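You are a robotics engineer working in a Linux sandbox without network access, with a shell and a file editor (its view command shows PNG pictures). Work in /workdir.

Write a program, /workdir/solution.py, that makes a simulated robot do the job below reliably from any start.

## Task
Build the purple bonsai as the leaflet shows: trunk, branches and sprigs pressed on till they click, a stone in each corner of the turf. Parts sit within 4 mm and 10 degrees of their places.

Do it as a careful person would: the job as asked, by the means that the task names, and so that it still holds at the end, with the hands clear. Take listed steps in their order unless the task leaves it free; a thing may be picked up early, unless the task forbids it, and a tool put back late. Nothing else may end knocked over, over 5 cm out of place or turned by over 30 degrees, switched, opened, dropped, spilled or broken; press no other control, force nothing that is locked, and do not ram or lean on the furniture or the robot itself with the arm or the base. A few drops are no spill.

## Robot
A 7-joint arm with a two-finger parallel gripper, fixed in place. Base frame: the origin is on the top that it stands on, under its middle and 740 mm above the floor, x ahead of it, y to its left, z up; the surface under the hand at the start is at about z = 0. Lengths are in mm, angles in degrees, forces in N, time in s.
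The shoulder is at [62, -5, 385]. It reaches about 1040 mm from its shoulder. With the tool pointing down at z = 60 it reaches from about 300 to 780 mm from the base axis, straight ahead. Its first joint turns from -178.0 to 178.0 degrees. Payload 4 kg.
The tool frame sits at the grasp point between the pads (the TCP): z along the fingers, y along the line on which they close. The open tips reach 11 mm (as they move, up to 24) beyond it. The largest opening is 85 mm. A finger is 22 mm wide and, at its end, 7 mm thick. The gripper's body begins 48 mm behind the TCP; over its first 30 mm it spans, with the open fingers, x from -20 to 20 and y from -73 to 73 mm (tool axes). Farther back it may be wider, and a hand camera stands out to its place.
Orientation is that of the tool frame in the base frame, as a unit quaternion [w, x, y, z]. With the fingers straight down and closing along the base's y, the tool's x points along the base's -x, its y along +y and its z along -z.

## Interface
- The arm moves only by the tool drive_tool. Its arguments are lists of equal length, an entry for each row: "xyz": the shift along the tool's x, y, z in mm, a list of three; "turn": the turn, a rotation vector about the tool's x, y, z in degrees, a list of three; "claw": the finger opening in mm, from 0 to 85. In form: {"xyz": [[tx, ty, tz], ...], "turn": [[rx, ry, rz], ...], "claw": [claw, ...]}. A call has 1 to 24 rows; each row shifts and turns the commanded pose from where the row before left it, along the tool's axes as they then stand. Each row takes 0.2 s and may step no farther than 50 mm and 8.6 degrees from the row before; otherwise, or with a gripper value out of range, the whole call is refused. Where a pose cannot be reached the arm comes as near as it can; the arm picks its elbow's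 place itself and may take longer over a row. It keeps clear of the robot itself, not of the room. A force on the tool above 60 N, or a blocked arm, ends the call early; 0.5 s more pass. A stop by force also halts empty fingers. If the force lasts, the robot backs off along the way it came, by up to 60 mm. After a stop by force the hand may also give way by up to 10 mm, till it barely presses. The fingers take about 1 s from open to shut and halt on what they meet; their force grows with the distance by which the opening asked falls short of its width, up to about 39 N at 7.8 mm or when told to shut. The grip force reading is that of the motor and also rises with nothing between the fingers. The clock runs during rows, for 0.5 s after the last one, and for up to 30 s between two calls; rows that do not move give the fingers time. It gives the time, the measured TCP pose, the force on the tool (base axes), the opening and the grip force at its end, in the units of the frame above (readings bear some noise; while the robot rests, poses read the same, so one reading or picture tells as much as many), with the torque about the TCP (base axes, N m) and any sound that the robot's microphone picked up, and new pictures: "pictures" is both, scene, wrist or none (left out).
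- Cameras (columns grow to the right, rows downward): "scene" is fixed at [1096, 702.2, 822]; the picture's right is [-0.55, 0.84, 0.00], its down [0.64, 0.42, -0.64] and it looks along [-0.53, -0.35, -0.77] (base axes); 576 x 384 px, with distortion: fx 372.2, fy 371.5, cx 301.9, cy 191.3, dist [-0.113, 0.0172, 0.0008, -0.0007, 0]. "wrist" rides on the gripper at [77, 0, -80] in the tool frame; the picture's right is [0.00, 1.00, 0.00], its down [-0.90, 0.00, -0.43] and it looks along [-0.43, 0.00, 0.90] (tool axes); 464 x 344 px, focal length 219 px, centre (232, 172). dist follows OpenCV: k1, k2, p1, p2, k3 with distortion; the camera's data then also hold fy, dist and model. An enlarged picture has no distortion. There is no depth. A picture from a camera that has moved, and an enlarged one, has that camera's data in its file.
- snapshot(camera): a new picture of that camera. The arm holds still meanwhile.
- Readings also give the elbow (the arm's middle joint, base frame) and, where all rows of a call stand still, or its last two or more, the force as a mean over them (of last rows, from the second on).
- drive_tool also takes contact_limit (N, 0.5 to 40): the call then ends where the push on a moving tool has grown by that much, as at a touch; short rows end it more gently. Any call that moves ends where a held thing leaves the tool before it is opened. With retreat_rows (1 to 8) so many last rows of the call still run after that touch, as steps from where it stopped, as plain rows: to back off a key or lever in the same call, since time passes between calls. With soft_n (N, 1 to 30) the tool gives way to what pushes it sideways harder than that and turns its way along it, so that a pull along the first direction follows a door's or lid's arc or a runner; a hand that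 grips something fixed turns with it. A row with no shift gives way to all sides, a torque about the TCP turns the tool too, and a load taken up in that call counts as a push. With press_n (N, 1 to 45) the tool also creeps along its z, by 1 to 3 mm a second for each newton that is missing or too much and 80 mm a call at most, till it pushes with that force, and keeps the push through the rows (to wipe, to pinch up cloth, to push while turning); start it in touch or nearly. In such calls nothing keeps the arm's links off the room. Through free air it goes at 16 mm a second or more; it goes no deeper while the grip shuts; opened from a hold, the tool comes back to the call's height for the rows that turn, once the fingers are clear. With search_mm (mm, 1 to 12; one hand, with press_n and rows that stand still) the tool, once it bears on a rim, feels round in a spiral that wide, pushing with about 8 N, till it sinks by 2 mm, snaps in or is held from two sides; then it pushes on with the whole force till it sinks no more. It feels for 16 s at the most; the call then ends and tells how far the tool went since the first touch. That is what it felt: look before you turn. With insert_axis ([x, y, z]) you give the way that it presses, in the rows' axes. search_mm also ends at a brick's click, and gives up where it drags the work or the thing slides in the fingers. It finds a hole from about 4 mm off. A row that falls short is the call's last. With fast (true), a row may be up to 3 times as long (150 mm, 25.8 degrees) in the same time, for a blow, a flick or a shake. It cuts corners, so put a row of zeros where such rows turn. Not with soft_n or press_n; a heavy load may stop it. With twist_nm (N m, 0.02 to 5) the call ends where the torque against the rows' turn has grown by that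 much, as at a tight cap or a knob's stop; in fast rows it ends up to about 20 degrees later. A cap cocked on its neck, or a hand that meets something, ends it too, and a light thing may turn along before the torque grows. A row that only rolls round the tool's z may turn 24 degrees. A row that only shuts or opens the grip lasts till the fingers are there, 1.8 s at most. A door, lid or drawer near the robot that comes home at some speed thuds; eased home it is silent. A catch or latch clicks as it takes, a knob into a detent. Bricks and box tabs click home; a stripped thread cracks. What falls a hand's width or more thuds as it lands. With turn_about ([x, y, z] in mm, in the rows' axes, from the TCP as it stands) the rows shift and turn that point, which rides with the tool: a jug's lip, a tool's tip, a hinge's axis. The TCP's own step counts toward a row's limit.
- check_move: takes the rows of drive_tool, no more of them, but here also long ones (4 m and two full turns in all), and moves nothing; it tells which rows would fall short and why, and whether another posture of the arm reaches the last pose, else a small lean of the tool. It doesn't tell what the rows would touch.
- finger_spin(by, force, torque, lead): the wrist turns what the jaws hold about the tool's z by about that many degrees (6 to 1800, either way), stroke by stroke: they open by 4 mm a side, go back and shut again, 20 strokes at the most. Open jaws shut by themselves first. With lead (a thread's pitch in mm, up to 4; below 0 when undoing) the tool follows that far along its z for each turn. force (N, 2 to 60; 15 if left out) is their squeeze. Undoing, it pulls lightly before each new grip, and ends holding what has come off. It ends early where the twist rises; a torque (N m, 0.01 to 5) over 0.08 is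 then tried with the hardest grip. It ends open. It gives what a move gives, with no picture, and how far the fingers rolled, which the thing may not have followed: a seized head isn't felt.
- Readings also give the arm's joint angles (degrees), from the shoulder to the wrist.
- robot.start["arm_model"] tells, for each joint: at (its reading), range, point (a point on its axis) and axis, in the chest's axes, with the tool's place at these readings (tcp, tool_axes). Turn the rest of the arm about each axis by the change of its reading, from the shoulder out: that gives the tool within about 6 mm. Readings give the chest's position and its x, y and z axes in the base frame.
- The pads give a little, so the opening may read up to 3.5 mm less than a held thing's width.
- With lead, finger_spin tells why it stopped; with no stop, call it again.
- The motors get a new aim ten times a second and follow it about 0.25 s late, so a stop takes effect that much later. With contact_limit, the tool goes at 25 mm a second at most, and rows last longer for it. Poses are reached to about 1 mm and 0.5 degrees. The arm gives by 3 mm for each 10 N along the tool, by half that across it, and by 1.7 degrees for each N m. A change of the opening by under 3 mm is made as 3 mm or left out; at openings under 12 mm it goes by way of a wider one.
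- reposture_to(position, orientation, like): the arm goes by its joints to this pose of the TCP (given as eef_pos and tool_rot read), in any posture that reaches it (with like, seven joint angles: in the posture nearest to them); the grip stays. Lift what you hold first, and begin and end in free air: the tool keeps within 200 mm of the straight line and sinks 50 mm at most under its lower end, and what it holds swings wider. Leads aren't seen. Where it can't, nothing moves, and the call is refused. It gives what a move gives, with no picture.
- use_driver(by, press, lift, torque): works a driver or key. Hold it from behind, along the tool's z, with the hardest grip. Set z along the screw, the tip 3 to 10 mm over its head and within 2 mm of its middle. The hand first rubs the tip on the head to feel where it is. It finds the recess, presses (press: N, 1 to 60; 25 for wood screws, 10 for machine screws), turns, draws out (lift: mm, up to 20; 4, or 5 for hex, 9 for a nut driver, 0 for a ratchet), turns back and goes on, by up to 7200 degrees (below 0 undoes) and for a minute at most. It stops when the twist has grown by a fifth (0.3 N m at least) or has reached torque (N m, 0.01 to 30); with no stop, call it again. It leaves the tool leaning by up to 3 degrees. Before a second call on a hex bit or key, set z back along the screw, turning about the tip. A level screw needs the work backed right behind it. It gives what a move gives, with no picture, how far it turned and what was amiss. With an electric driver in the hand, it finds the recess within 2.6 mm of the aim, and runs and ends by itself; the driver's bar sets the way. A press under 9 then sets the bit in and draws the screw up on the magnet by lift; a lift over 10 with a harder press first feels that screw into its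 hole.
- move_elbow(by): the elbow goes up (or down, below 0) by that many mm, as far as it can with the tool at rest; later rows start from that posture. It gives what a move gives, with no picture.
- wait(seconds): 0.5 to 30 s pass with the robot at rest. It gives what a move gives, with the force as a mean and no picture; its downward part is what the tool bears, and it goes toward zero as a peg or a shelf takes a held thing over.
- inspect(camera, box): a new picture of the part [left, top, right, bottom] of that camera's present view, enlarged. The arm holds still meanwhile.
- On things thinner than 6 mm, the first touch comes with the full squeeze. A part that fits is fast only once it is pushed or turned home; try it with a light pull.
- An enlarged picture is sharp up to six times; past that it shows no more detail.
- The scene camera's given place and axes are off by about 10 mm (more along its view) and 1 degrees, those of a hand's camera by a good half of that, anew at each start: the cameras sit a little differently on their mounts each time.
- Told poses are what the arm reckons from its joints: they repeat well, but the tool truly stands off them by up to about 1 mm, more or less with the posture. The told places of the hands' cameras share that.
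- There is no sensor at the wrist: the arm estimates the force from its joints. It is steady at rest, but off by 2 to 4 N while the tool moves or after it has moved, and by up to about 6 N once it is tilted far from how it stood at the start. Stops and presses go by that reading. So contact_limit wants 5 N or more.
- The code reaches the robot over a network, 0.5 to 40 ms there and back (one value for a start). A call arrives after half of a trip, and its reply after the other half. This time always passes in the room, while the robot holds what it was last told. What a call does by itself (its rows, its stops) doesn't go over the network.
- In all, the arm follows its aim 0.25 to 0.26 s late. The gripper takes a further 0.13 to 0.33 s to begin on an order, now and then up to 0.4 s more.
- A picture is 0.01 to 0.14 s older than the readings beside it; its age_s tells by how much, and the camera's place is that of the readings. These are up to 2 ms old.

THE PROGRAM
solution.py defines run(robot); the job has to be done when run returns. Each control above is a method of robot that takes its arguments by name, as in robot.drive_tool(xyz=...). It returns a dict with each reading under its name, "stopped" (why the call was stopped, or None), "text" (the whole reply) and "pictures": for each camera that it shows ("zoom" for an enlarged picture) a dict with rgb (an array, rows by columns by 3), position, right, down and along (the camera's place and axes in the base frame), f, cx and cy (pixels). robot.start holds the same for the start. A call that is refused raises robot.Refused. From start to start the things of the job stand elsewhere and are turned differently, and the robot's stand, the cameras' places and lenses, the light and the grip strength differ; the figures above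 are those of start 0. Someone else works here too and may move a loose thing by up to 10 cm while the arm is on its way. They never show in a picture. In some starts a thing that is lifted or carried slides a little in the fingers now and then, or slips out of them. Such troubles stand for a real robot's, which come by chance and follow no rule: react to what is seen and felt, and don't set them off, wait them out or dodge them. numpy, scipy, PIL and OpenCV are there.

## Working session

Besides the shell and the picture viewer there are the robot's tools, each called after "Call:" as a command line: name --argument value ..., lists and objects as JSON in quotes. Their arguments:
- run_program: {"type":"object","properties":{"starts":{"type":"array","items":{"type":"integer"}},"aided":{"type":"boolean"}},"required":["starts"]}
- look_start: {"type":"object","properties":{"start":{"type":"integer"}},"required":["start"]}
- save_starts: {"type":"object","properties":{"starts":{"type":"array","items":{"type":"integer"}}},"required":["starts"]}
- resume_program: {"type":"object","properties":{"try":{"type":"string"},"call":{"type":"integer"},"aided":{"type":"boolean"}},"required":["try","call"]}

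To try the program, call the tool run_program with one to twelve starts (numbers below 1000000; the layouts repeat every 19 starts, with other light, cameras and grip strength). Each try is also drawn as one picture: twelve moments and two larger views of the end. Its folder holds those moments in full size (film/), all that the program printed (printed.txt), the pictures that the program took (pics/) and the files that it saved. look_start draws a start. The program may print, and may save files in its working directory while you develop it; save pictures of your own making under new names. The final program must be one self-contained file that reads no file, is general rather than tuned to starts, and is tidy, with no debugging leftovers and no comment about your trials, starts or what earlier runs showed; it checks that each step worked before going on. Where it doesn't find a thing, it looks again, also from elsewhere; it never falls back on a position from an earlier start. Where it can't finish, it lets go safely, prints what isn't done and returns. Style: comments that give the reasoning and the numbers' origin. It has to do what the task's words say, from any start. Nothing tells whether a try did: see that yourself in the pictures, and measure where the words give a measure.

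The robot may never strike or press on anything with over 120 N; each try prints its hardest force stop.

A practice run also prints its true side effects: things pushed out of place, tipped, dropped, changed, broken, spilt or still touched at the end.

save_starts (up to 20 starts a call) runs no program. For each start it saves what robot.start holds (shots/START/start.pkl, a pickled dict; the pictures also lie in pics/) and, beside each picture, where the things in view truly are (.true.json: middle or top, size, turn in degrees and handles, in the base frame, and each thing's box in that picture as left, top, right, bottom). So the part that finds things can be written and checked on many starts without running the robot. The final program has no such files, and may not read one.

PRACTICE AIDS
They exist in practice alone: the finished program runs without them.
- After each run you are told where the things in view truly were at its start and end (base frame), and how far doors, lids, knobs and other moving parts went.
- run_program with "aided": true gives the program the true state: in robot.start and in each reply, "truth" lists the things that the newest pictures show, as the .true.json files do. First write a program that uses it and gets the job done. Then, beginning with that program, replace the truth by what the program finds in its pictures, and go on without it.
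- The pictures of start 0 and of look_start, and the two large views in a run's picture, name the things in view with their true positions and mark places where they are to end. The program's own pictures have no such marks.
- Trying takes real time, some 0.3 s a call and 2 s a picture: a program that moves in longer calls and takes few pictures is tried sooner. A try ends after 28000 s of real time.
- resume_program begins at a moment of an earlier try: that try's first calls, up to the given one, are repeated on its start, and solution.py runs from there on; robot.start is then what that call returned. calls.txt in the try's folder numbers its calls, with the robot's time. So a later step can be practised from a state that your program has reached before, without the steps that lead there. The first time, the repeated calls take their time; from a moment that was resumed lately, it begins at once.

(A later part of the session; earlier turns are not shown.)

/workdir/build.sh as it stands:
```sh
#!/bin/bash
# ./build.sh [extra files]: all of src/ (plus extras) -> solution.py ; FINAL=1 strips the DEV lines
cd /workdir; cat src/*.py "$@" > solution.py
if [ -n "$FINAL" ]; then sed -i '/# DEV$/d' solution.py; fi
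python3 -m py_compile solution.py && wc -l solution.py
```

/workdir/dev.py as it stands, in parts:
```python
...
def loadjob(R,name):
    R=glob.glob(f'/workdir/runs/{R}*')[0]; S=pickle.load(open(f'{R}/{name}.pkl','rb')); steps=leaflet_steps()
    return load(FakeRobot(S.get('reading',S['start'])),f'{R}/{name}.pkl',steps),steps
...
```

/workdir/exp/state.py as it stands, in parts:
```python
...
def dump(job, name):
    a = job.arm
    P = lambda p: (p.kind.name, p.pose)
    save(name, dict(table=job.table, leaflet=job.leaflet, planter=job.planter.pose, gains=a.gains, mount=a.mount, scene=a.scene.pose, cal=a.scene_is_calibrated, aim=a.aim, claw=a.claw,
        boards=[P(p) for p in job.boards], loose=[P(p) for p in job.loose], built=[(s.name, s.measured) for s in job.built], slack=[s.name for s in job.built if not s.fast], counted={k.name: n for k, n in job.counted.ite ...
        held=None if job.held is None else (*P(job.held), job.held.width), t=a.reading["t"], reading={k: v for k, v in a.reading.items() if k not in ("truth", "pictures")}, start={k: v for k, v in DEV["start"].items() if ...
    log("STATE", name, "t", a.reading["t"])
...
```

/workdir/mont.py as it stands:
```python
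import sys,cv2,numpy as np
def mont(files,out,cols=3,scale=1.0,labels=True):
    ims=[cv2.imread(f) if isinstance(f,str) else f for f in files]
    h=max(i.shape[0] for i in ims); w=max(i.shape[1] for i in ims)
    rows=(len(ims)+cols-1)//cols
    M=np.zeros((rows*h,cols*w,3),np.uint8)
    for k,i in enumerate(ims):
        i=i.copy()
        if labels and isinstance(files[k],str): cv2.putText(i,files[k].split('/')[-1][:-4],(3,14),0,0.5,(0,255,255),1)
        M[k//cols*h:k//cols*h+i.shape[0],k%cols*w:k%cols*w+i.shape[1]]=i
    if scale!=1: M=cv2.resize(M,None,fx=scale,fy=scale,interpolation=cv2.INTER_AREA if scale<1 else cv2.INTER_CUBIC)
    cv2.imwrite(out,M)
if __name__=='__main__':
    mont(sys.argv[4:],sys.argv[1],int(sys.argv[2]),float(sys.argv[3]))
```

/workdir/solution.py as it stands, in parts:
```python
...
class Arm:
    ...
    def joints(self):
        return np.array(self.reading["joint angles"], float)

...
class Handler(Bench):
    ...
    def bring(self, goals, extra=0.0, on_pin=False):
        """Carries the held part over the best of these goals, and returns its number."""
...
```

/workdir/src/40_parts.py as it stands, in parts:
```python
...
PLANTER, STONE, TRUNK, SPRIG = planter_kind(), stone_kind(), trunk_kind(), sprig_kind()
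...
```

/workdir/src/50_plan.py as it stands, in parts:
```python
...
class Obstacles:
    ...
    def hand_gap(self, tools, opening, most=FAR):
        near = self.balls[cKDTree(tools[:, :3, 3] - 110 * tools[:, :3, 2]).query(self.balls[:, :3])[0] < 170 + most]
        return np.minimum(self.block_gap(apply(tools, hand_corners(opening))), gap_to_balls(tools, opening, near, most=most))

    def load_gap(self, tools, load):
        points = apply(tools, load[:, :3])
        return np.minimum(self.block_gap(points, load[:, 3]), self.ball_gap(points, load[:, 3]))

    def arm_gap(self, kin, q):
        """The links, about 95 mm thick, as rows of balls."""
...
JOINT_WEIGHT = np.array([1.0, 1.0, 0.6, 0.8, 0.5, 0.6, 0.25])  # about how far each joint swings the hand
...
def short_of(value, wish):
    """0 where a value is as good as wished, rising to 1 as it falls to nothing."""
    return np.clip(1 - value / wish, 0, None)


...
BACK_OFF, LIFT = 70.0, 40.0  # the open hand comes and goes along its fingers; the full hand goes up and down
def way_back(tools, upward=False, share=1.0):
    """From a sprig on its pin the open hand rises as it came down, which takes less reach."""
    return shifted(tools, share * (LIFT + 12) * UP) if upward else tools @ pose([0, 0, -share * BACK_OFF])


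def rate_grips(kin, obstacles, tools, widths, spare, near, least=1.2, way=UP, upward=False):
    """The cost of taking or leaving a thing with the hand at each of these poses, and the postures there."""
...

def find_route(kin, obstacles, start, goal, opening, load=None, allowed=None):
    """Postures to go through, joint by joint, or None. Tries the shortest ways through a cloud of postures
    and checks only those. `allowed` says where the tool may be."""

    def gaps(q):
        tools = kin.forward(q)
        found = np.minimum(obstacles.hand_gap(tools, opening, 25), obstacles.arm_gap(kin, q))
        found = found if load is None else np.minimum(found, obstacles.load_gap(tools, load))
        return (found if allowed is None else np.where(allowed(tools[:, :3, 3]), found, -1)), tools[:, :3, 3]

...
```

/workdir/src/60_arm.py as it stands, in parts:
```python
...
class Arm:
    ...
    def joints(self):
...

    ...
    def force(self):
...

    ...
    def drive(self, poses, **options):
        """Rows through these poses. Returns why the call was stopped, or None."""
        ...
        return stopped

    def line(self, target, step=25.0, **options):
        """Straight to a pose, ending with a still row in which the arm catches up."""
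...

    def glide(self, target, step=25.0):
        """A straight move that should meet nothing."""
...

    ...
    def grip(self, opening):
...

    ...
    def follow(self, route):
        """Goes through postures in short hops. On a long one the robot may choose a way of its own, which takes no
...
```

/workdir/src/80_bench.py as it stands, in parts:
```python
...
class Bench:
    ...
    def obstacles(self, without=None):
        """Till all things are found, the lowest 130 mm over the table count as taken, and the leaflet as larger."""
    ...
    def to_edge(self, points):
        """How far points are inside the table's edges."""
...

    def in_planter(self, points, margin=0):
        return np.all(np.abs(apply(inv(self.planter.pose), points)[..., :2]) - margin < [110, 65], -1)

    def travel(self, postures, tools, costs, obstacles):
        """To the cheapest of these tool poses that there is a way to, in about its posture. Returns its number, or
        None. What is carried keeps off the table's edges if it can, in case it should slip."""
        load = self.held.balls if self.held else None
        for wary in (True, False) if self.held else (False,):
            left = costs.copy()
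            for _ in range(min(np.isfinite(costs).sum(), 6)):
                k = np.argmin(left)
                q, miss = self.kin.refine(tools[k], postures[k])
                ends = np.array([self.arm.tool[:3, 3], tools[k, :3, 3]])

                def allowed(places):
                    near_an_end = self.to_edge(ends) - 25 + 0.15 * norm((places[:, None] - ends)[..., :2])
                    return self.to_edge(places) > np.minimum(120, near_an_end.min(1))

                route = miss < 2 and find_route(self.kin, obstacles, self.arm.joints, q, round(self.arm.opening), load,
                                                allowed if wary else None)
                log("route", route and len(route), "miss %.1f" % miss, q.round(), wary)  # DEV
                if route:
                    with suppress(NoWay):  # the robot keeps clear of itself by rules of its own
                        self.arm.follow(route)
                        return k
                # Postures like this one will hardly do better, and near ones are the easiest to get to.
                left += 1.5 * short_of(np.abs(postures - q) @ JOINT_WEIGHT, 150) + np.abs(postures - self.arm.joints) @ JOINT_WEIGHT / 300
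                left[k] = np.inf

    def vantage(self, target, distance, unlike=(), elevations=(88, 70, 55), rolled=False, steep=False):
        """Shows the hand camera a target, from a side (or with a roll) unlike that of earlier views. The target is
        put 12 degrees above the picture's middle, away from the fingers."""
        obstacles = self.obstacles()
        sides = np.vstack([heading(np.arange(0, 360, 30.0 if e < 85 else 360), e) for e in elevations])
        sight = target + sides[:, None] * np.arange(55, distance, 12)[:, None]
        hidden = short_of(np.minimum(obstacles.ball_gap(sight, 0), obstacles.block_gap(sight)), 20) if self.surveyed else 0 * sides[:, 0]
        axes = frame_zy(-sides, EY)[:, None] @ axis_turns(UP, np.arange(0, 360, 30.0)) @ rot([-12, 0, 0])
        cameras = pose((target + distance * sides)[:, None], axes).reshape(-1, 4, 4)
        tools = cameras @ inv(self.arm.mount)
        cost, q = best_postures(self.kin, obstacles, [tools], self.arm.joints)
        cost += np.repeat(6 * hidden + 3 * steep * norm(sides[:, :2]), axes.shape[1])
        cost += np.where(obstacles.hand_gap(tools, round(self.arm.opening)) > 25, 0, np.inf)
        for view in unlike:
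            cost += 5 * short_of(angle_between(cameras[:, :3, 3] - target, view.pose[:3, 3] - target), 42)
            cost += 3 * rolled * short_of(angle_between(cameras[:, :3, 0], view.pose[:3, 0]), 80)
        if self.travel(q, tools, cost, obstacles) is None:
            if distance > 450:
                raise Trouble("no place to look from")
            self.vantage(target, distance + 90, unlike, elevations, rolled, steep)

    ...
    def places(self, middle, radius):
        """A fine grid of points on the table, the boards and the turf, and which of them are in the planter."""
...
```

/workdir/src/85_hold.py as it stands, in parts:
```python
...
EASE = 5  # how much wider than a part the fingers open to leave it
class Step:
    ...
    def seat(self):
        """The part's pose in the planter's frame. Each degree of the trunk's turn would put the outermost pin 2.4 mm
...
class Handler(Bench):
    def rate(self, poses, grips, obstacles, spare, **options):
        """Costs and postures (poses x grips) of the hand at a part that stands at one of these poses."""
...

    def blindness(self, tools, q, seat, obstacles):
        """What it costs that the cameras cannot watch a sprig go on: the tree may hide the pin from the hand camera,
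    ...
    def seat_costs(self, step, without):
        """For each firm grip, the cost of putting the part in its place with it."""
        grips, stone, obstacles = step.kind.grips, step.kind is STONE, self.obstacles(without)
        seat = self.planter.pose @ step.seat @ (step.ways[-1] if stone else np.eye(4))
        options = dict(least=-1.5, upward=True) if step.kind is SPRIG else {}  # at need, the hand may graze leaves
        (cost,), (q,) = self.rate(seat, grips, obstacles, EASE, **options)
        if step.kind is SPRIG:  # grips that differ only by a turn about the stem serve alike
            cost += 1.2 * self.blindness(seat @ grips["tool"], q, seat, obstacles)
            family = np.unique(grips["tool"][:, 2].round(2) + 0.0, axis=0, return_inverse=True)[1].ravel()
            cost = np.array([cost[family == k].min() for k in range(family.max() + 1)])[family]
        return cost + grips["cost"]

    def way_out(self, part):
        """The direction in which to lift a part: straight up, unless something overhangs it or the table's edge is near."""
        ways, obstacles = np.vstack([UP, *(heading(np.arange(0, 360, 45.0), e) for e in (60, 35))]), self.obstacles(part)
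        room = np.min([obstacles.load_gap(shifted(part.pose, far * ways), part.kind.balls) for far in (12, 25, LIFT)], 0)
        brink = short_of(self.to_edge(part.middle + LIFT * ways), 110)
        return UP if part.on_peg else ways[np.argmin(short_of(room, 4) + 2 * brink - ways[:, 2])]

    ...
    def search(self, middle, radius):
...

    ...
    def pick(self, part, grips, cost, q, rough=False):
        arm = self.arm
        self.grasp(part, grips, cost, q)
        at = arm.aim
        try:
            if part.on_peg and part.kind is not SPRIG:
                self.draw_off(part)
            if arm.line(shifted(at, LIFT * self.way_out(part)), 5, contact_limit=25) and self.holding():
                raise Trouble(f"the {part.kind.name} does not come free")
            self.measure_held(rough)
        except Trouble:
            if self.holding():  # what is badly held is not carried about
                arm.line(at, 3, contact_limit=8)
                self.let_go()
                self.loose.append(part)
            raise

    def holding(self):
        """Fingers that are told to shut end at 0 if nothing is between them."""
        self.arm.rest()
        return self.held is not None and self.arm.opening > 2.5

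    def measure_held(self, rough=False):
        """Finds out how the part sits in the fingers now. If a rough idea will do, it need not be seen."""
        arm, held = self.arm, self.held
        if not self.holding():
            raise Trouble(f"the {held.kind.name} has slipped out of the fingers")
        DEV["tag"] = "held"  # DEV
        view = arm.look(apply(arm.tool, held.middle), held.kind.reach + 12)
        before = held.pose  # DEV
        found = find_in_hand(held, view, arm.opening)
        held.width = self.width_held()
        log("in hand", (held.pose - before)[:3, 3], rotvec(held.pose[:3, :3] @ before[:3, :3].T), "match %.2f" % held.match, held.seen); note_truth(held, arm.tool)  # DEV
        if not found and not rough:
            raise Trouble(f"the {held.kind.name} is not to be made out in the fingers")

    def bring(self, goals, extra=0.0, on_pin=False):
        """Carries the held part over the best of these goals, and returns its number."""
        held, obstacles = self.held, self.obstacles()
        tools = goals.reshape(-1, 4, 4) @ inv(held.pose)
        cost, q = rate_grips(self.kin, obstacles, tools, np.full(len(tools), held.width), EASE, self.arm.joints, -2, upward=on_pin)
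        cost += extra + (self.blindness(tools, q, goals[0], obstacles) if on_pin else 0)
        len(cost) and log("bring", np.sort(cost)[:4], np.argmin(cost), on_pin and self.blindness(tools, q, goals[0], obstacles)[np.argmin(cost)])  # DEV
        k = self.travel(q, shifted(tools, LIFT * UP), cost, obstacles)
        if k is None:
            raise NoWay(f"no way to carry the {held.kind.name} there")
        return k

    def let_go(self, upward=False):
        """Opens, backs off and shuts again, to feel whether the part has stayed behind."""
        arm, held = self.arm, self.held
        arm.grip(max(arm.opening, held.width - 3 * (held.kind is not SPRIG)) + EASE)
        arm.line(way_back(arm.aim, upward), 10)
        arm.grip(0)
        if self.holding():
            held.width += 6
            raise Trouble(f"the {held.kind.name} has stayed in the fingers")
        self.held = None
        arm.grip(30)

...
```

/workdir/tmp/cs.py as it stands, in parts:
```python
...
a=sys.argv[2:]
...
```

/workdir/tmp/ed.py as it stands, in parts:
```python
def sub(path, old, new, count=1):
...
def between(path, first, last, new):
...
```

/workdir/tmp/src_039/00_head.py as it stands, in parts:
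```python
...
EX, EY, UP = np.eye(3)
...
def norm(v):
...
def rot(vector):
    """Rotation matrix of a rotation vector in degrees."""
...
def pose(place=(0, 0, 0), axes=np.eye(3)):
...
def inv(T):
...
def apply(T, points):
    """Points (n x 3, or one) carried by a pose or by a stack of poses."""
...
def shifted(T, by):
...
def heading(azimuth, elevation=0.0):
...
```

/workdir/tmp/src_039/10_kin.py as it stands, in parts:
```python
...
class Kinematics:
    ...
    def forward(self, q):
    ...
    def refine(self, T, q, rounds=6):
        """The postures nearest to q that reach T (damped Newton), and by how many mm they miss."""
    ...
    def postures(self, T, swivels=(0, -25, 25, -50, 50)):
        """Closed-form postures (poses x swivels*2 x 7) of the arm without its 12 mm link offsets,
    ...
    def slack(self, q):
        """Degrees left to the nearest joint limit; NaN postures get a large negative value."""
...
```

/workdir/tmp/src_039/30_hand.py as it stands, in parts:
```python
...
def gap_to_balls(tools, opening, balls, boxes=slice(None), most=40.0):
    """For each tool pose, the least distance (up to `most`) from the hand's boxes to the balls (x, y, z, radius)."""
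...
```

```bash
cd /workdir && cat > tmp/t71.py <<'EOF'
import sys; sys.path.insert(0,'/workdir')
import dev
from dev import *
import os
B={}
for f in sorted(glob.glob('/workdir/runs/0[34]*/held17.pkl')):
    r=f.split('/')[3]
    if r[:3] not in ('043','044','045','048') and os.path.exists(os.path.dirname(f)+'/held4.pkl'): B[int(r.split('start')[1])%19]=r
print(B)
out=[]
for n in sorted(B):
    for k in range(8,18):
        try: job,steps=loadjob(B[n],'held%d'%k)
        except Exception as e: continue
        step=[s for s in steps if s not in job.built][0]
        if job.held is None or job.held.kind is not SPRIG or step.kind is not SPRIG: continue
        held,ob=job.held,job.obstacles()
        goals=job.planter.pose@step.seat@step.ways
        tools=goals@inv(held.pose)
        cost,q=rate_grips(job.kin,ob,tools,np.full(len(tools),held.width),EASE,job.arm.joints,-2,upward=True)
        bl=job.blindness(tools,q,goals[0],ob)
        g=ob.hand_gap(tools,42,12)
        g2=ob.hand_gap(tools,held.width+5,12)
        fin=gap_to_balls(tools,42,ob.balls,[0,1,5,6],12)
        out.append((n,k,cost,bl,g,g2,fin))
        t=cost+bl; i=np.argmin(t)
        t2=np.where(fin>4,t,np.inf); j=np.argmin(t2)
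        if fin[i]<6 or g2[i]<2: print(n,k,held.width,'chosen cost %.1f blind %.1f gap42 %.1f open %.1f finger %.1f | alt %.1f blind %.1f finger %.1f'%(t[i],bl[i],g[i],g2[i],fin[i],t2[j],bl[j],fin[j]), np.isfinite(t).sum(), np.isfinite(t2).sum(),flush=True)
print(len(out)); pickle.dump(out,open('/workdir/tmp/t71.pkl','wb'))
EOF
timeout 560 python tmp/t71.py
```

```text
{1: '030_start1', 5: '038_start62', 9: '032_start28', 12: '032_start31', 17: '032_start36', 7: '033_start45', 6: '040_start120', 8: '034_start46', 11: '034_start49', 14: '034_start52', 18: '037_start56', 4: '037_start61', 10: '037_start67', 16: '037_start73', 15: '038_start72', 0: '038_start76', 2: '038_start78', 3: '038_start79', 13: '038_start89'}
3 14 42.0 chosen cost 2.1 blind 0.9 gap42 4.0 open 4.0 finger 4.0 | alt 2.4 blind 1.6 finger 5.0 16 8
4 16 42.0 chosen cost 1.7 blind 0.0 gap42 5.0 open 4.0 finger 5.0 | alt 1.7 blind 0.0 finger 5.0 36 28
5 14 42.0 chosen cost 1.3 blind 0.1 gap42 5.0 open 4.0 finger 5.0 | alt 1.3 blind 0.1 finger 5.0 4 3
6 14 42.0 chosen cost 3.6 blind 0.0 gap42 4.0 open 3.0 finger 4.0 | alt 13.5 blind 4.9 finger 8.0 3 1
7 13 42 chosen cost 1.3 blind 0.0 gap42 5.0 open 5.0 finger 5.0 | alt 1.3 blind 0.0 finger 5.0 13 11
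8 14 42.0 chosen cost 4.4 blind 1.4 gap42 4.0 open 2.0 finger 4.0 | alt 4.6 blind 1.7 finger 8.0 9 7
9 14 42 chosen cost 1.2 blind 0.2 gap42 5.0 open 5.0 finger 5.0 | alt 1.2 blind 0.2 finger 5.0 16 10
11 14 42.0 chosen cost 1.2 blind 0.5 gap42 5.0 open 5.0 finger 5.0 | alt 1.2 blind 0.5 finger 5.0 12 8
190
```

```bash
cd /workdir && cat > tmp/t72.py <<'EOF'
import sys; sys.path.insert(0,'/workdir')
import dev
from dev import *
B={1: '030_start1', 5: '038_start62', 9: '032_start28', 12: '032_start31', 17: '032_start36', 7: '033_start45', 6: '040_start120', 8: '034_start46', 11: '034_start49', 14: '034_start52', 18: '037_start56', 4: '037_start61', 10: '037_start67', 16: '037_start73', 15: '038_start72', 0: '038_start76', 2: '038_start78', 3: '038_start79', 13: '038_start89'}
real=dev.rate_grips
for n in sorted(B)[int(sys.argv[1])::2]:
    for k in (9,10,11,13,14,16,17):
        try: job,steps=loadjob(B[n],'held%d'%k)
        except Exception as e: continue
        step=[s for s in steps if s not in job.built][0]
        if job.held is None or job.held.kind is not SPRIG or step.kind is not SPRIG: continue
        held,ob=job.held,job.obstacles()
        goals=job.planter.pose@step.seat@step.ways
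        tools=goals@inv(held.pose)
        b=[];s=[]
        for least in (-2,0,1.2):
            cost,q=real(job.kin,ob,tools,np.full(len(tools),held.width),EASE,job.arm.joints,least,upward=True)
            t=cost+job.blindness(tools,q,goals[0],ob); b.append((round(float(t.min()),1),int(np.isfinite(t).sum())))
        for least in (-1.5,1.2):
            dev.rate_grips=lambda *a,**o: real(*a,**dict(o,least=least))
            c=job.seat_costs(step,None); s.append((round(float(c.min()),1),int((c<9).sum())))
        dev.rate_grips=real
        if b[2][0]>b[0][0]+0.05 or s[1][0]>s[0][0]+0.05 or s[1][1]<0.7*s[0][1] or s[1][0]>5: print(n,k,'bring',b,'seat',s,flush=True)
print('done')
EOF
(timeout 560 python tmp/t72.py 0 > tmp/o0.txt 2>&1 &) ; timeout 560 python tmp/t72.py 1 > tmp/o1.txt 2>&1; sleep 8; cat tmp/o0.txt tmp/o1.txt
```

```text
done
5 16 bring [(0.8, 50), (0.8, 38), (0.8, 34)] seat [(1.0, 576), (1.0, 384)]
17 17 bring [(1.8, 13), (1.8, 12), (1.8, 12)] seat [(1.5, 528), (1.5, 336)]
done
```

```bash
cd /workdir && cat > exp/x_lift4.py <<'EOF'
import numpy as np
from scipy.spatial.transform import Rotation
def show(tag, r):
    print(tag, np.round(r["eef_pos"],1).tolist(), np.round(r["ft_force"],1).tolist(), r["grip_width"], (r["stopped"] or "")[:40])
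    return r
def run(robot):
    W = 48.5
    w,x,y,z = robot.start["tool_rot"]; R = Rotation.from_quat([x,y,z,w]).as_matrix()
    def go(tag, d, n=2, **k):
        s = (R.T @ np.array(d, float) / n).tolist()
        return show(tag, robot.drive_tool(xyz=[s]*n+[[0,0,0]], turn=[[0,0,0]]*(n+1), claw=[W]*(n+1), **k))
    r = show("open", robot.drive_tool(xyz=[[0,0,0]], turn=[[0,0,0]], claw=[W]))
    for k in range(9):
        if r["ft_force"][2] > -6:
            r = go("up", [0,0,4])
        turn = [[0,4,0],[0,0,0],[0,-8,0],[0,0,0],[0,8,0],[0,0,0],[0,-4,0],[0,0,0]]
        if r["ft_force"][2] < -4:
            r = show("rock", robot.drive_tool(xyz=[[0,0,0]]*8, turn=turn, claw=[W]*8, turn_about=[0,0,8]))
EOF
cp exp/x_lift4.py solution.py
```

```text
(no output)
```

Call:
resume_program --try "053_start119" --call 1025

```text
start 119: the program ran to its end; ended at 1619 s after 12 calls; force stops 0; side effects: none; picture: runs/058_start119/film.png
truly, at the start (base frame, mm): tree planter middle [536.0, -228.0, 41.0], turned 119.0 degrees; marble stone middle [731.0, -210.0, 10.0], turned 103.0 degrees; marble stone middle [351.0, -240.0, 10.0], turned 115.0 degrees; marble stone middle [565.0, -43.0, 10.0], turned -154.0 degrees; marble stone middle [690.0, -164.0, 10.0], turned -90.0 degrees; wrapped trunk middle [822.0, -583.0, 35.0], turned -73.0 degrees; long branch middle [800.0, -441.0, 50.0], turned 121.0 degrees; short branch middle [940.0, -411.0, 33.0], turned -171.0 degrees; forked branch middle [636.0, -541.0, 20.0], turned 52.0 degrees; round sprig middle [524.0, 137.0, 21.0], turned 39.0 degrees; round sprig middle [384.0, 253.0, 21.0], turned -156.0 degrees; round sprig middle [396.0, 127.0, 35.0], turned 97.0 degrees; round sprig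 middle [633.0, 30.0, 21.0], turned -23.0 degrees; round sprig middle [442.0, -109.0, 21.0], turned -26.0 degrees; round sprig middle [515.0, 5.0, 21.0], turned 81.0 degrees; round sprig middle [686.0, -38.0, 21.0], turned 79.0 degrees
truly, at the end (base frame, mm): tree planter middle [536.0, -225.0, 41.0], turned 121.0 degrees; marble stone middle [544.0, -305.0, 66.0], turned 119.0 degrees; marble stone middle [468.0, -179.0, 66.0], turned 117.0 degrees; marble stone middle [527.0, -145.0, 66.0], turned 118.0 degrees; marble stone middle [603.0, -272.0, 66.0], turned 121.0 degrees; wrapped trunk middle [526.0, -242.0, 153.0], turned 120.0 degrees; long branch middle [585.0, -310.0, 163.0], turned 120.0 degrees; short branch middle [500.0, -164.0, 182.0], turned 120.0 degrees; forked branch middle [476.0, -274.0, 203.0], turned 119.0 degrees; round sprig middle [443.0, -293.0, 240.0], turned -21.0 degrees; round sprig middle [611.0, -355.0, 201.0], turned 117.0 degrees; round sprig middle [498.0, -297.0, 255.0], turned -3.0 degrees; round sprig middle [465.0, -245.0, 259.0], turned 15.0 degrees; round sprig middle [619.0, -301.0, 213.0], turned -23.0 degrees; round sprig middle [477.0, -125.0, 218.0], turned 17.0 degrees; round sprig middle [529.0, -146.0, 231.0], turned -18.0 degrees
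open [536.9, -142.6, 243.0] [5.7, 0.2, 1.1] 48.1 
up [536.8, -142.4, 243.4] [6.0, -1.4, -3.0] 48.1 
up [536.1, -141.6, 244.0] [5.2, -1.2, -8.2] 48.1 
rock [536.3, -140.7, 245.2] [3.1, -0.4, -5.5] 48.4 
up [535.3, -140.6, 245.8] [1.8, -1.2, -13.2] 48.4 
rock [534.8, -140.1, 254.7] [-1.9, 4.3, -0.1] 49.3 
up [534.8, -139.7, 257.6] [-2.2, 3.7, -0.8] 49.3 
up [534.7, -139.3, 260.9] [-2.0, 3.0, -1.1] 49.3 
up [535.0, -139.4, 264.9] [-2.1, 3.1, -0.5] 49.3 
up [535.7, -139.2, 269.6] [0.2, 2.4, 0.2] 48.7 
up [535.4, -139.3, 272.8] [0.5, 3.1, 0.5] 48.7 
up [535.4, -139.2, 277.4] [0.5, 2.5, 0.6] 48.7
```

```bash
cd /workdir && cp exp/final_049.py solution.py; grep -E "^(28[5-9]|29[0-9]|30[0-9]) " runs/053_start117/calls.txt | tr '\n' ';'; W=500 python tmp/cs.py 053_start117 $(seq 285 306)
```

```text
285 444.3 s inspect;286 446.8 s reposture_to;287 449.3 s reposture_to;288 451.7 s reposture_to;289 452.7 s wait;290 452.7 s inspect;291 457.6 s drive_tool;292 459.5 s reposture_to;293 462.4 s reposture_to;294 465.2 s reposture_to;295 468.1 s reposture_to;296 469.1 s wait;297 469.1 s inspect;298 470.6 s drive_tool;299 472.9 s drive_tool;300 474.4 s drive_tool;301 475.4 s wait;302 477.8 s drive_tool;303 478.8 s wait;304 478.8 s inspect;305 504.8 s reposture_to;306 505.8 s wait;307 507.1 s drive_tool;308 509.1 s reposture_to;309 510.9 s reposture_to;4
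```

View /workdir/tmp/a.png

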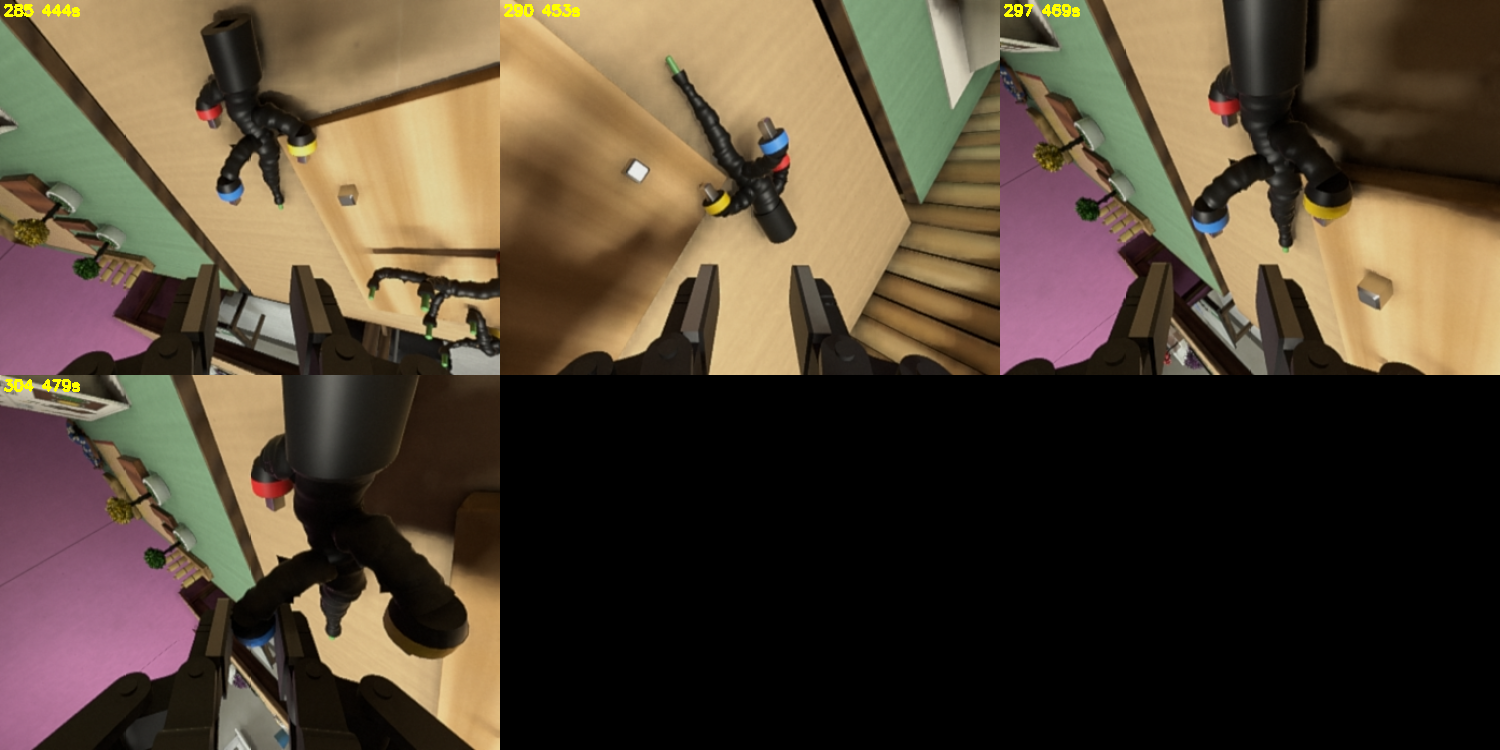

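```bash
cd /workdir && cat tmp/ed.py && cat src/10_kin.py | sed -n 1,93p && sed -n 1,30p src/00_head.py
```

```text
def sub(path, old, new, count=1):
    path=[p for p in __import__('glob').glob('/workdir/src/'+path+'*')][0] if path[0].isdigit() else path
    s=open(path).read(); assert s.count(old)>=1, (path, old); assert count==0 or s.count(old)==1,(path,'twice',old); open(path,'w').write(s.replace(old,new))
def between(path, first, last, new):
    path=[p for p in __import__('glob').glob('/workdir/src/'+path+'*')][0] if path[0].isdigit() else path
    s=open(path).read(); a=s.index(first); b=s.index(last,a) if last else len(s); open(path,'w').write(s[:a]+new+s[b:])
# ---------------------------------------------------------------- kinematics

def axis_turns(axis, angles):
    """Rotation matrices about one axis for an array of angles."""
    cross = np.cross(np.eye(3), axis)
    a = np.radians(angles)[..., None, None]
    return np.eye(3) + np.sin(a) * cross + (1 - np.cos(a)) * (cross @ cross)


class Kinematics:
    """The arm of robot.start["arm_model"], brought back to its zero posture (straight up)."""

    def __init__(self, start):
        model = start["arm_model"]
        chest = pose(start["chest position"], np.array(start["chest axes"]).T)
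        points = apply(chest, model["point"])
        axes = unit(np.array(model["axis"]) @ chest[:3, :3].T)
        tool = chest @ pose(model["tcp"], Rotation.from_matrix(np.array(model["tool_axes"]).T).as_matrix())
        for j, angle in enumerate(model["at"]):
            turn = rot(-angle * axes[j])
            undo = pose(points[j] - turn @ points[j], turn)
            points[j + 1:], axes[j + 1:] = apply(undo, points[j + 1:]), axes[j + 1:] @ turn.T
            tool = undo @ tool
        self.points, self.axes, self.tool = points, axes, tool
        self.low, self.high = np.array(model["range"], float).T
        self.shoulder = np.array([points[0, 0], points[0, 1], points[1, 2]])
        self.upper, self.fore = points[3, 2] - points[1, 2], points[5, 2] - points[3, 2]
        self.hand = tool[2, 3] - points[5, 2]

    def chain(self, q):
        """Tool poses, joint points and joint axes for postures q (... x 7)."""
        q = np.asarray(q, float)
        R, p = np.eye(3), np.zeros(3)
        points, axes = [], []
        for j in range(7):
            points.append(np.broadcast_to(R @ self.points[j] + p, q.shape[:-1] + (3,)))
            axes.append(np.broadcast_to(R @ self.axes[j], q.shape[:-1] + (3,)))
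            R = R @ axis_turns(self.axes[j], q[..., j])
            p = points[-1] - R @ self.points[j]
        return pose(p, R) @ self.tool, np.stack(points, -2), np.stack(axes, -2)

    def forward(self, q):
        return self.chain(q)[0]

    def refine(self, T, q, rounds=6):
        """The postures nearest to q that reach T (damped Newton), and by how many mm they miss."""
        q = np.array(q, float)
        for step in range(rounds + 1):
            now, points, axes = self.chain(q)
            turn = 0.5 * np.cross(now[..., :3, :3], T[..., :3, :3], axis=-2).sum(-1)
            error = np.concatenate([T[..., :3, 3] - now[..., :3, 3], 300 * turn], -1)  # 300 mm weigh as 1 rad
            if step == rounds:
                return q, norm(error)
            J = np.concatenate([np.cross(axes, now[..., None, :3, 3] - points), 300 * axes], -1)
            Jt = np.swapaxes(J, -1, -2)
            move = (J @ np.linalg.solve(Jt @ J + 100 * np.eye(6), error[..., None]))[..., 0]
            q = np.clip(q + np.clip(np.degrees(move), -15, 15), self.low, self.high)

    def postures(self, T, swivels=(0, -25, 25, -50, 50)):
        """Closed-form postures (poses x swivels*2 x 7) of the arm without its 12 mm link offsets,
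        for elbows swung so far from straight up and both wrist flips; NaN where out of reach."""
        reach = T[:, :3, 3] - self.hand * T[:, :3, 2] - self.shoulder
        d = norm(reach)
        bend = (d ** 2 - self.upper ** 2 - self.fore ** 2) / (2 * self.upper * self.fore)
        q4 = np.arccos(np.where(np.abs(bend) < 1, bend, np.nan))[:, None]
        lift = np.arctan2(self.fore * np.sin(q4), self.upper + self.fore * np.cos(q4))[..., None]
        line = unit(reach)[:, None]
        side = unit(np.cross(UP, line))
        s = np.radians(swivels)[None, :, None]
        hinge = np.cos(s) * side - np.sin(s) * np.cross(line, side)
        upper = np.cos(lift) * line + np.sin(lift) * np.cross(line, hinge)
        elbow = np.stack([np.cross(hinge, upper), hinge, upper], -1)
        # Of the shoulder's two solutions, the one whose first joint faces the wrist.
        sign = np.where(np.sum(upper[..., :2] * line[..., :2], -1) < 0, -1.0, 1.0)
        q1, q2, q3 = self.euler(elbow, sign)
        wrist = np.swapaxes(elbow @ axis_turns(EY, np.degrees(q4)), -1, -2) @ (T[:, None, :3, :3] @ self.tool[:3, :3].T)
        out = []
        for flip in (1.0, -1.0):
            q5, q6, q7 = self.euler(wrist, flip)
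            out.append(np.stack([q1, q2, -q3, np.broadcast_to(q4, q1.shape), -q5, q6, -q7], -1))
        return np.degrees(np.concatenate(out, 1))

    @staticmethod
    def euler(R, sign):
        """Angles of R = Rz Ry Rz, the middle one with the given sign."""
        return (np.arctan2(sign * R[..., 1, 2], sign * R[..., 0, 2]), sign * np.arccos(np.clip(R[..., 2, 2], -1, 1)),
                np.arctan2(sign * R[..., 2, 1], -sign * R[..., 2, 0]))

    def slack(self, q):
        """Degrees left to the nearest joint limit; NaN postures get a large negative value."""
        return np.nan_to_num(np.minimum(q - self.low, self.high - q).min(-1), nan=-999)


"""Builds the purple bonsai in the leaflet's order: four stones, the trunk, three branches and ten sprigs.

Seeing: every thing has a simple solid model, whose outline is fitted to enlarged pictures from several sides. The
planter serves to calibrate both cameras first.
Moving: grips are chosen so that the hand has room both where a part lies and at its place; routes are planned round
all that has been found. A part that lies badly is laid down another way first.
Joining: a part is measured in the fingers and against its peg, felt onto it, and pressed till it clicks.
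Checking: each step is checked by sight, by the fingers' opening or by the click. What has slipped, dropped or been
moved is looked for again, and the step is repeated.
"""
from contextlib import suppress
from copy import copy
from functools import cached_property, lru_cache

import cv2
import numpy as np
from scipy.sparse.csgraph import dijkstra
from scipy.spatial import ConvexHull, cKDTree
from scipy.spatial.distance import cdist
from scipy.spatial.transform import Rotation

# ---------------------------------------------------------------- geometry
# Poses are 4 x 4 matrices, lengths mm, angles degrees unless said otherwise.

EX, EY, UP = np.eye(3)


def unit(v):
    v = np.asarray(v, float)
    return v / np.maximum(np.linalg.norm(v, axis=-1, keepdims=True), 1e-12)
```

```bash
cd /workdir && cp -r src exp/src_049 && cat > tmp/e1.py <<'EOF'
from ed import *
sub('80','''    def in_planter(self, points, margin=0):''','''    def leeway(self, points):
        """How far from these points a part may bounce and still be picked up. On the table the arm reaches 980 mm out."""
        return np.minimum(self.to_edge(points), 1000 - norm((points - self.kin.shoulder)[..., :2]))

    def in_planter(self, points, margin=0):''')
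between('80','    def travel(','    def vantage(','''    def route_to(self, q, obstacles, least, per_height=0.0):
        """A route on which the tool has so much leeway (up to 240 mm), except near an end that has less itself."""
        ends = self.kin.forward(np.array([self.arm.joints, q]))[:, :3, 3]

        def spare(places):
            return self.leeway(places) - np.minimum(least + per_height * places[:, 2], 240)

        def allowed(places):
            return spare(places) > np.minimum(0, (spare(ends) - 25 + 0.15 * norm((places[:, None] - ends)[..., :2])).min(1))

        return find_route(self.kin, obstacles, self.arm.joints, q, round(self.arm.opening), allowed, self.held and self.held.balls)

    def travel(self, postures, tools, costs, obstacles):
        """To the cheapest of these tool poses that there is a way to, in about its posture. Returns its number, or
        None. What is carried keeps off the table's edges if it can, in case it should slip: a part bounces about
        0.6 times as far as it falls."""
        for least in (120, -np.inf) if self.held else (-np.inf,):
            left = costs.copy()
            for _ in range(min(np.isfinite(costs).sum(), 6)):
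                k = np.argmin(left)
                q, miss = self.kin.refine(tools[k], postures[k])
                route = miss < 2 and self.route_to(q, obstacles, least)
                log("route", route and len(route), "miss %.1f" % miss, q.round(), least)  # DEV
                if route:
                    with suppress(NoWay):  # the robot keeps clear of itself by rules of its own
                        self.arm.follow(least > 0 and self.route_to(q, obstacles, 70, 0.6) or route)
                        return k
                # Postures like this one will hardly do better, and near ones are the easiest to get to.
                left += 1.5 * short_of(np.abs(postures - q) @ JOINT_WEIGHT, 150) + np.abs(postures - self.arm.joints) @ JOINT_WEIGHT / 300
                left[k] = np.inf

''')
sub('50','def find_route(kin, obstacles, start, goal, opening, load=None, allowed=None):','def find_route(kin, obstacles, start, goal, opening, allowed, load=None):')
sub('50','return (found if allowed is None else np.where(allowed(tools[:, :3, 3]), found, -1)), tools[:, :3, 3]','return np.where(allowed(tools[:, :3, 3]), found, -1), tools[:, :3, 3]')
sub('85','''        options = dict(least=-1.5, upward=True) if step.kind is SPRIG else {}  # at need, the hand may graze leaves
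        (cost,), (q,) = self.rate(seat, grips, obstacles, EASE, **options)
''','''        (cost,), (q,) = self.rate(seat, grips, obstacles, EASE, upward=step.kind is SPRIG)
''')
sub('85','brink = short_of(self.to_edge(part.middle + LIFT * ways), 110)','brink = short_of(self.leeway(part.middle + LIFT * ways), 110)')
sub('85','''                self.loose.append(part)
            raise

''','''                self.loose.append(part)
            raise
        self.draw_in()

    def draw_in(self):
        """Takes the part that has just been lifted straight in from the table's edge or the end of the arm's reach,
        as far as the way is free, so that it does not hang there while its route is planned."""
        arm, held, obstacles = self.arm, self.held, self.obstacles()
        shifts = heading(np.arange(0, 360, 20.0))[:, None] * np.arange(0, 151, 10)[:, None]  # directions x distances
        tools = shifted(arm.aim, shifts.reshape(-1, 3))
        q, miss = self.kin.refine(tools, np.tile(arm.joints, (len(tools), 1)))
        room = np.min([obstacles.hand_gap(tools, round(arm.opening)), obstacles.load_gap(tools, held.balls),
                       obstacles.arm_gap(self.kin, q)], 0)
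        calm = (miss < 1) & (self.kin.slack(q) > 5) & (np.abs(q - arm.joints).max(1) < 40) & (q[:, 5] / arm.joints[5] > 0.5)
        free = np.cumprod((calm & (room > min(12, room[0] - 1))).reshape(shifts.shape[:2]), 1).ravel()
        gain = np.minimum(self.leeway(apply(tools, held.middle)), 170) - 0.4 * norm(shifts).ravel()
        log("draw in", (tools[np.argmax(free * (gain - gain[0]))] - arm.aim)[:3, 3], "gain %.0f from %.0f" % (np.max(free * (gain - gain[0])), gain[0]))  # DEV
        gain = free * (gain - gain[0])
        if gain.max() > 10:
            arm.glide(tools[np.argmax(gain)], 15)

''')
sub('85','''        cost, q = rate_grips(self.kin, obstacles, tools, np.full(len(tools), held.width), EASE, self.arm.joints, -2, upward=on_pin)
''','''        least = 0 if on_pin else -2  # between two crowns on the tree, a finger with no room to spare gets wedged
        cost, q = rate_grips(self.kin, obstacles, tools, np.full(len(tools), held.width), EASE, self.arm.joints, least, upward=on_pin)
''')
sub('85','''    def let_go(self, upward=False):''','''    def work_free(self):
        """Begins the open hand's rise from a sprig. A finger that is wedged against the next crown would lift the
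        whole tree from 12 N on, so it is rocked till it comes loose. The force reading wanders by 4 N."""
        arm, unloaded = self.arm, self.arm.force[2]
        for rise in (8, 3, 3, 3, 3):
            arm.line(shifted(arm.aim, rise * UP), 4)
            if arm.force[2] > unloaded - 6:
                return
            log("WEDGED")  # DEV
            arm.drive([arm.aim @ pose(axes=rot(tilt * EY)) for tilt in (4, 4, -4, -4, 4, 4, 0, 0)])

    def let_go(self, upward=False):''')
sub('85','''        arm.line(way_back(arm.aim, upward), 10)
        arm.grip(0)
''','''        clear = way_back(arm.aim, upward)
        if upward:
            self.work_free()
        arm.line(clear, 10)
        arm.grip(0)
''')
EOF
cd tmp && python e1.py && cd .. && grep -n "find_route" src/* exp/*.py | grep -v final_ | head; python - <<'EOF'
import re,glob
# how the force changes in the first rise after opening on sprigs (false alarm rate of a 6 N threshold)
import numpy as np
d=[]
for f in glob.glob('/workdir/runs/0[34]*/log.txt'):
    L=[l for l in open(f) if '->' in l and 'F[' in l]
    R=[(l, [float(x) for x in re.search(r'\[([^\]]*)\] F\[([^\]]*)\] w([\d.]+)',l).group(1).split(',')], [float(x) for x in re.search(r'F\[([^\]]*)\]',l).group(1).split(',')], float(re.search(r'\] w([\d.]+)',l).group(1))) for l in L]
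    for a,b,c in zip(R,R[1:],R[2:]):
        if a[3]>44 and abs(b[1][2]-a[1][2]-52)<3 and c[3]<3 and a[1][2]>150: d.append((b[2][2]-a[2][2],a[2][2]))
d=np.array(d); print(len(d), np.percentile(d[:,0],[0,1,5,25,50,75,100]).round(1), np.percentile(d[:,1],[0,1,5,50,95,99,100]).round(1))
EOF
```

```text
src/50_plan.py:174:def find_route(kin, obstacles, start, goal, opening, allowed, load=None):
src/80_bench.py:65:        return find_route(self.kin, obstacles, self.arm.joints, q, round(self.arm.opening), allowed, self.held and self.held.balls)
exp/sol_038.py:1154:def find_route(kin, obstacles, start, goal, opening, load=None, allowed=None):
exp/sol_038.py:1827:                route = miss < 2 and find_route(self.kin, obstacles, self.arm.joints, q, round(self.arm.opening), load, allowed if wary else None)
155 [-4.8 -4.3 -3.5 -1.5 -0.7 -0.1  2.5] [-2.5 -2.  -1.5  0.8  2.9  4.2  4.9]
```

```bash
cd /workdir && cat > tmp/e1.py <<'EOF'
from ed import *
sub('85','''        q, miss = self.kin.refine(tools, np.tile(arm.joints, (len(tools), 1)))
''','''        q, miss = self.kin.refine(tools, np.tile(arm.joints, (len(tools), 1)), 10)
''')
sub('85','''        calm = (miss < 1) & (self.kin.slack(q) > 5) & (np.abs(q - arm.joints).max(1) < 40) & (q[:, 5] / arm.joints[5] > 0.5)
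''','''        bent = q[:, 5] * np.sign(arm.joints[5]) > min(15, abs(arm.joints[5]) - 2)  # a wrist that straightens whirls round
        calm = bent & (miss < 1) & (self.kin.slack(q) > 3) & (np.abs(q - arm.joints).max(1) < 45)
''')
EOF
cd tmp && python e1.py && cd .. && cat > tmp/t73.py <<'EOF'
import sys; sys.path.insert(0,'/workdir')
import dev
from dev import *
B={1: '030_start1', 5: '038_start62', 9: '032_start28', 12: '032_start31', 17: '032_start36', 7: '033_start45', 6: '040_start120', 8: '034_start46', 11: '034_start49', 14: '034_start52', 18: '037_start56', 4: '037_start61', 10: '037_start67', 16: '037_start73', 15: '038_start72', 0: '038_start76', 2: '038_start78', 3: '038_start79', 13: '038_start89'}
dev.log=lambda *a: None
rows=[]
for n in sorted(B):
    for k in range(18):
        try: job,steps=loadjob(B[n],'held%d'%k)
        except Exception as e: continue
        if job.held is None: continue
        got=[job.arm.aim]; job.arm.glide=lambda t,s: got.append(t)
        t=time.process_time(); job.draw_in(); t=time.process_time()-t
        a,b=[job.leeway(apply(g,job.held.middle)) for g in (got[0],got[-1])]
        rows.append((n,k,a,b,norm((got[-1]-got[0])[:3,3]),t))
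r=np.array(rows); print(len(r),'moved',(r[:,4]>0).mean(),'cpu',r[:,5].mean().round(2),r[:,5].max().round(2))
for lo,hi in ((-99,40),(40,80),(80,120),(120,160),(160,999)):
    s=r[(r[:,2]>=lo)&(r[:,2]<hi)]; print(lo,hi,len(s),'after',np.percentile(s[:,3],[0,10,25,50]).round() if len(s) else '')
print(r[(r[:,3]<90)].round().astype(int)[:,:5].tolist())
EOF
timeout 500 python tmp/t73.py
```

```text
342 moved 0.43567251461988304 cpu 0.05 0.08
-99 40 26 after [ 64.  85. 111. 147.]
40 80 34 after [ 76. 123. 143. 167.]
80 120 63 after [ 98. 119. 145. 166.]
120 160 47 after [131. 142. 155. 168.]
160 999 172 after [160. 178. 233. 283.]
[[3, 14, 76, 76, 0], [10, 12, 24, 64, 40], [11, 1, 26, 87, 70], [12, 12, 21, 80, 60], [13, 3, 31, 83, 80]]
```

```bash
cd /workdir && cat > tmp/t74.py <<'EOF'
import sys; sys.path.insert(0,'/workdir')
import dev
from dev import *
from scipy.stats import norm as N
B={5: '038_start62', 9: '032_start28', 11: '034_start49', 2: '038_start78', 3: '038_start79', 13: '038_start89', 18: '037_start56'}
dev.log=lambda *a: None
def score(job,start,route):
    q=np.vstack([np.linspace(a,b,int(np.abs(b-a)@JOINT_WEIGHT/3)+2)[1:] for a,b in zip([start]+route,route)])
    p=job.kin.forward(q)[:,:3,3]
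    return len(p),N.cdf(-job.to_edge(p)/(20+0.3*p[:,2])).sum(),job.in_planter(p,50).sum()
rows=[]
for n in sorted(B):
    for k in (0,2,4,5,6,7,8,10,12,14,16,17):
        try: job,steps=loadjob(B[n],'held%d'%k)
        except Exception as e: continue
        step=[s for s in steps if s not in job.built][0]
        if job.held is None or job.held.kind is not step.kind: continue
        arm=job.arm
        def glide(t,s):
            q=job.kin.refine(t,arm.joints,10)[0]; x,y,z,w=Rotation.from_matrix(t[:3,:3]).as_quat()
            arm.reading=dict(arm.reading,eef_pos=t[:3,3],tool_rot=[w,x,y,z]); arm.reading["joint angles"]=q; arm.aim=t
        arm.glide=glide; job.draw_in()
        arm.follow=lambda r: rows.append((n,k,*score(job,arm.joints,r),time.process_time()-t0))
        t0=time.process_time()
        try: job.bring(job.planter.pose@step.seat@step.ways,2*step.ways[:,2,3],step.kind is SPRIG)
        except Exception as e: print('#',n,k,repr(e),flush=True)
r=np.array(rows); print(len(r), r[:,2:].mean(0).round(2), r[:,2:].max(0).round(1))
job.held=None; arm.follow=lambda r: print('empty route',len(r)); job.vantage(apply(job.planter.pose,[0,0,150]),400)
# let_go with a stubbed robot
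job,steps=loadjob(B[5],'held16'); arm=job.arm; calls=[]
def call(control,**a):
    calls.append((control,len(a.get('xyz',[])),np.abs(a.get('turn',[0])).max().round(1)))
    arm.reading=dict(arm.reading,grip_width=arm.claw,ft_force=[0,0,-9*(1<len(calls)<5)]); return None
arm.call=call; job.let_go(True); print(calls)
EOF
timeout 560 python tmp/t74.py; FINAL=1 ./build.sh; python tmp/lint.py; grep -nE "DEV|log\(|dump\(" solution.py | head; awk 'length>138' solution.py | wc -l; wc -l solution.py
```

```text
84 [70.32  1.33 33.74  3.37] [188.   15.4 153.   32.8]
empty route 1
[('drive_tool', 1, np.float64(0.0)), ('drive_tool', 3, np.float64(0.0)), ('drive_tool', 8, np.float64(8.0)), ('drive_tool', 2, np.float64(0.0)), ('drive_tool', 8, np.float64(8.0)), ('drive_tool', 2, np.float64(0.0)), ('drive_tool', 6, np.float64(0.0)), ('drive_tool', 1, np.float64(0.0)), ('drive_tool', 1, np.float64(0.0))]
2827 solution.py
undefined set()
unused {'run'}
unused methods/attrs set()
unknown attrs {'HOMES', 'FAR'}
0
2827 solution.py
```

```bash
cd /workdir && cp solution.py exp/final_059.py && python - <<'EOF'
s=open('/workdir/tmp/t74.py').read()
s=s[:s.index("job.held=None")]
s=s.replace("return len(p),N.cdf(-job.to_edge(p)/(20+0.3*p[:,2])).sum(),job.in_planter(p,50).sum()","e=job.to_edge(p); i=np.argmin(e/(20+0.3*p[:,2])); return len(p),N.cdf(-e/(20+0.3*p[:,2])).sum(),job.in_planter(p,50).sum(),e[0],e[-1],e[i],p[i,2],i/len(p)*100,p[:,2].max(),job.to_edge(job.planter.pose[:3,3])")
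s+="\nnp.set_printoptions(linewidth=200,suppress=True); print('n k len expo overtree e0 e1 emin z at%% zmax planter cpu'); print(r[np.argsort(-r[:,3])[:14]].round(1)); print(np.sort(r[:,3])[::-1].cumsum()[[2,5,10,20,40]]/r[:,3].sum())\n"
open('/workdir/tmp/t75.py','w').write(s)
EOF
timeout 560 python tmp/t75.py; grep -n "TABLE_DEPTH\b.*=" src/*
```

```text
84 [ 70.32   1.33  33.74 211.98 267.4  228.98 302.27  65.06 334.23 266.88   3.27] [188.   15.4 153.  349.9 349.8 345.4 709.2  98.9 838.6 302.5  32.9]
n k len expo overtree e0 e1 emin z at%% zmax planter cpu
[[  2.   14.  180.   15.4 102.  278.9 296.1 168.2 534.7  35.6 838.6 252.1  14.7]
 [  2.   17.  188.   14.4 153.  167.4 290.3 239.7 709.2  53.2 726.9 252.1  27.9]
 [ 18.   12.  149.   11.3 110.  288.5 143.3 208.6 684.6  64.4 715.5 284.6  32.9]
 [  3.   14.  122.    9.   39.   45.9 129.1  44.3  91.2   7.4 448.  238.5   2.1]
 [  9.   12.   57.    7.9  10.  176.5  81.2  60.3 249.7  78.9 255.8 234.1   0.7]
 [  9.   14.   91.    6.9  21.  330.1 130.1 148.8 478.1  86.8 496.  234.1  11.8]
 [ 18.    4.   90.    4.8  87.  129.8 287.7 132.  291.6  63.3 291.7 285.2   1.6]
 [  3.   12.   64.    4.5  48.  296.4  85.5  85.5 252.2  98.4 304.2 238.5   0.7]
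 [ 13.   16.  104.    4.5  79.  183.2 228.9 172.7 362.3  32.7 408.3 276.8   9.9]
 [ 18.   14.   98.    3.8  58.  205.1 184.3 191.2 336.6  66.3 363.9 284.6  17. ]
 [  3.    0.   34.    3.3  34.   92.8 164.2  88.5 290.7  41.2 290.7 238.7   0.6]
 [ 11.   14.   95.    2.   71.  161.2 225.1 237.8 431.3  73.7 431.3 302.1   2.8]
 [  5.   14.  106.    1.6  22.  159.6 346.4 264.3 509.1  81.1 509.1 279.2   3.4]
 [  2.    8.   46.    1.6  29.  124.6 348.2 140.1 290.4  34.8 308.4 252.1   1.5]]
[0.37 0.58 0.77 0.88 0.97]
src/70_find.py:59:TABLE_HALF, TABLE_DEPTH = 640.0, 700.0
```

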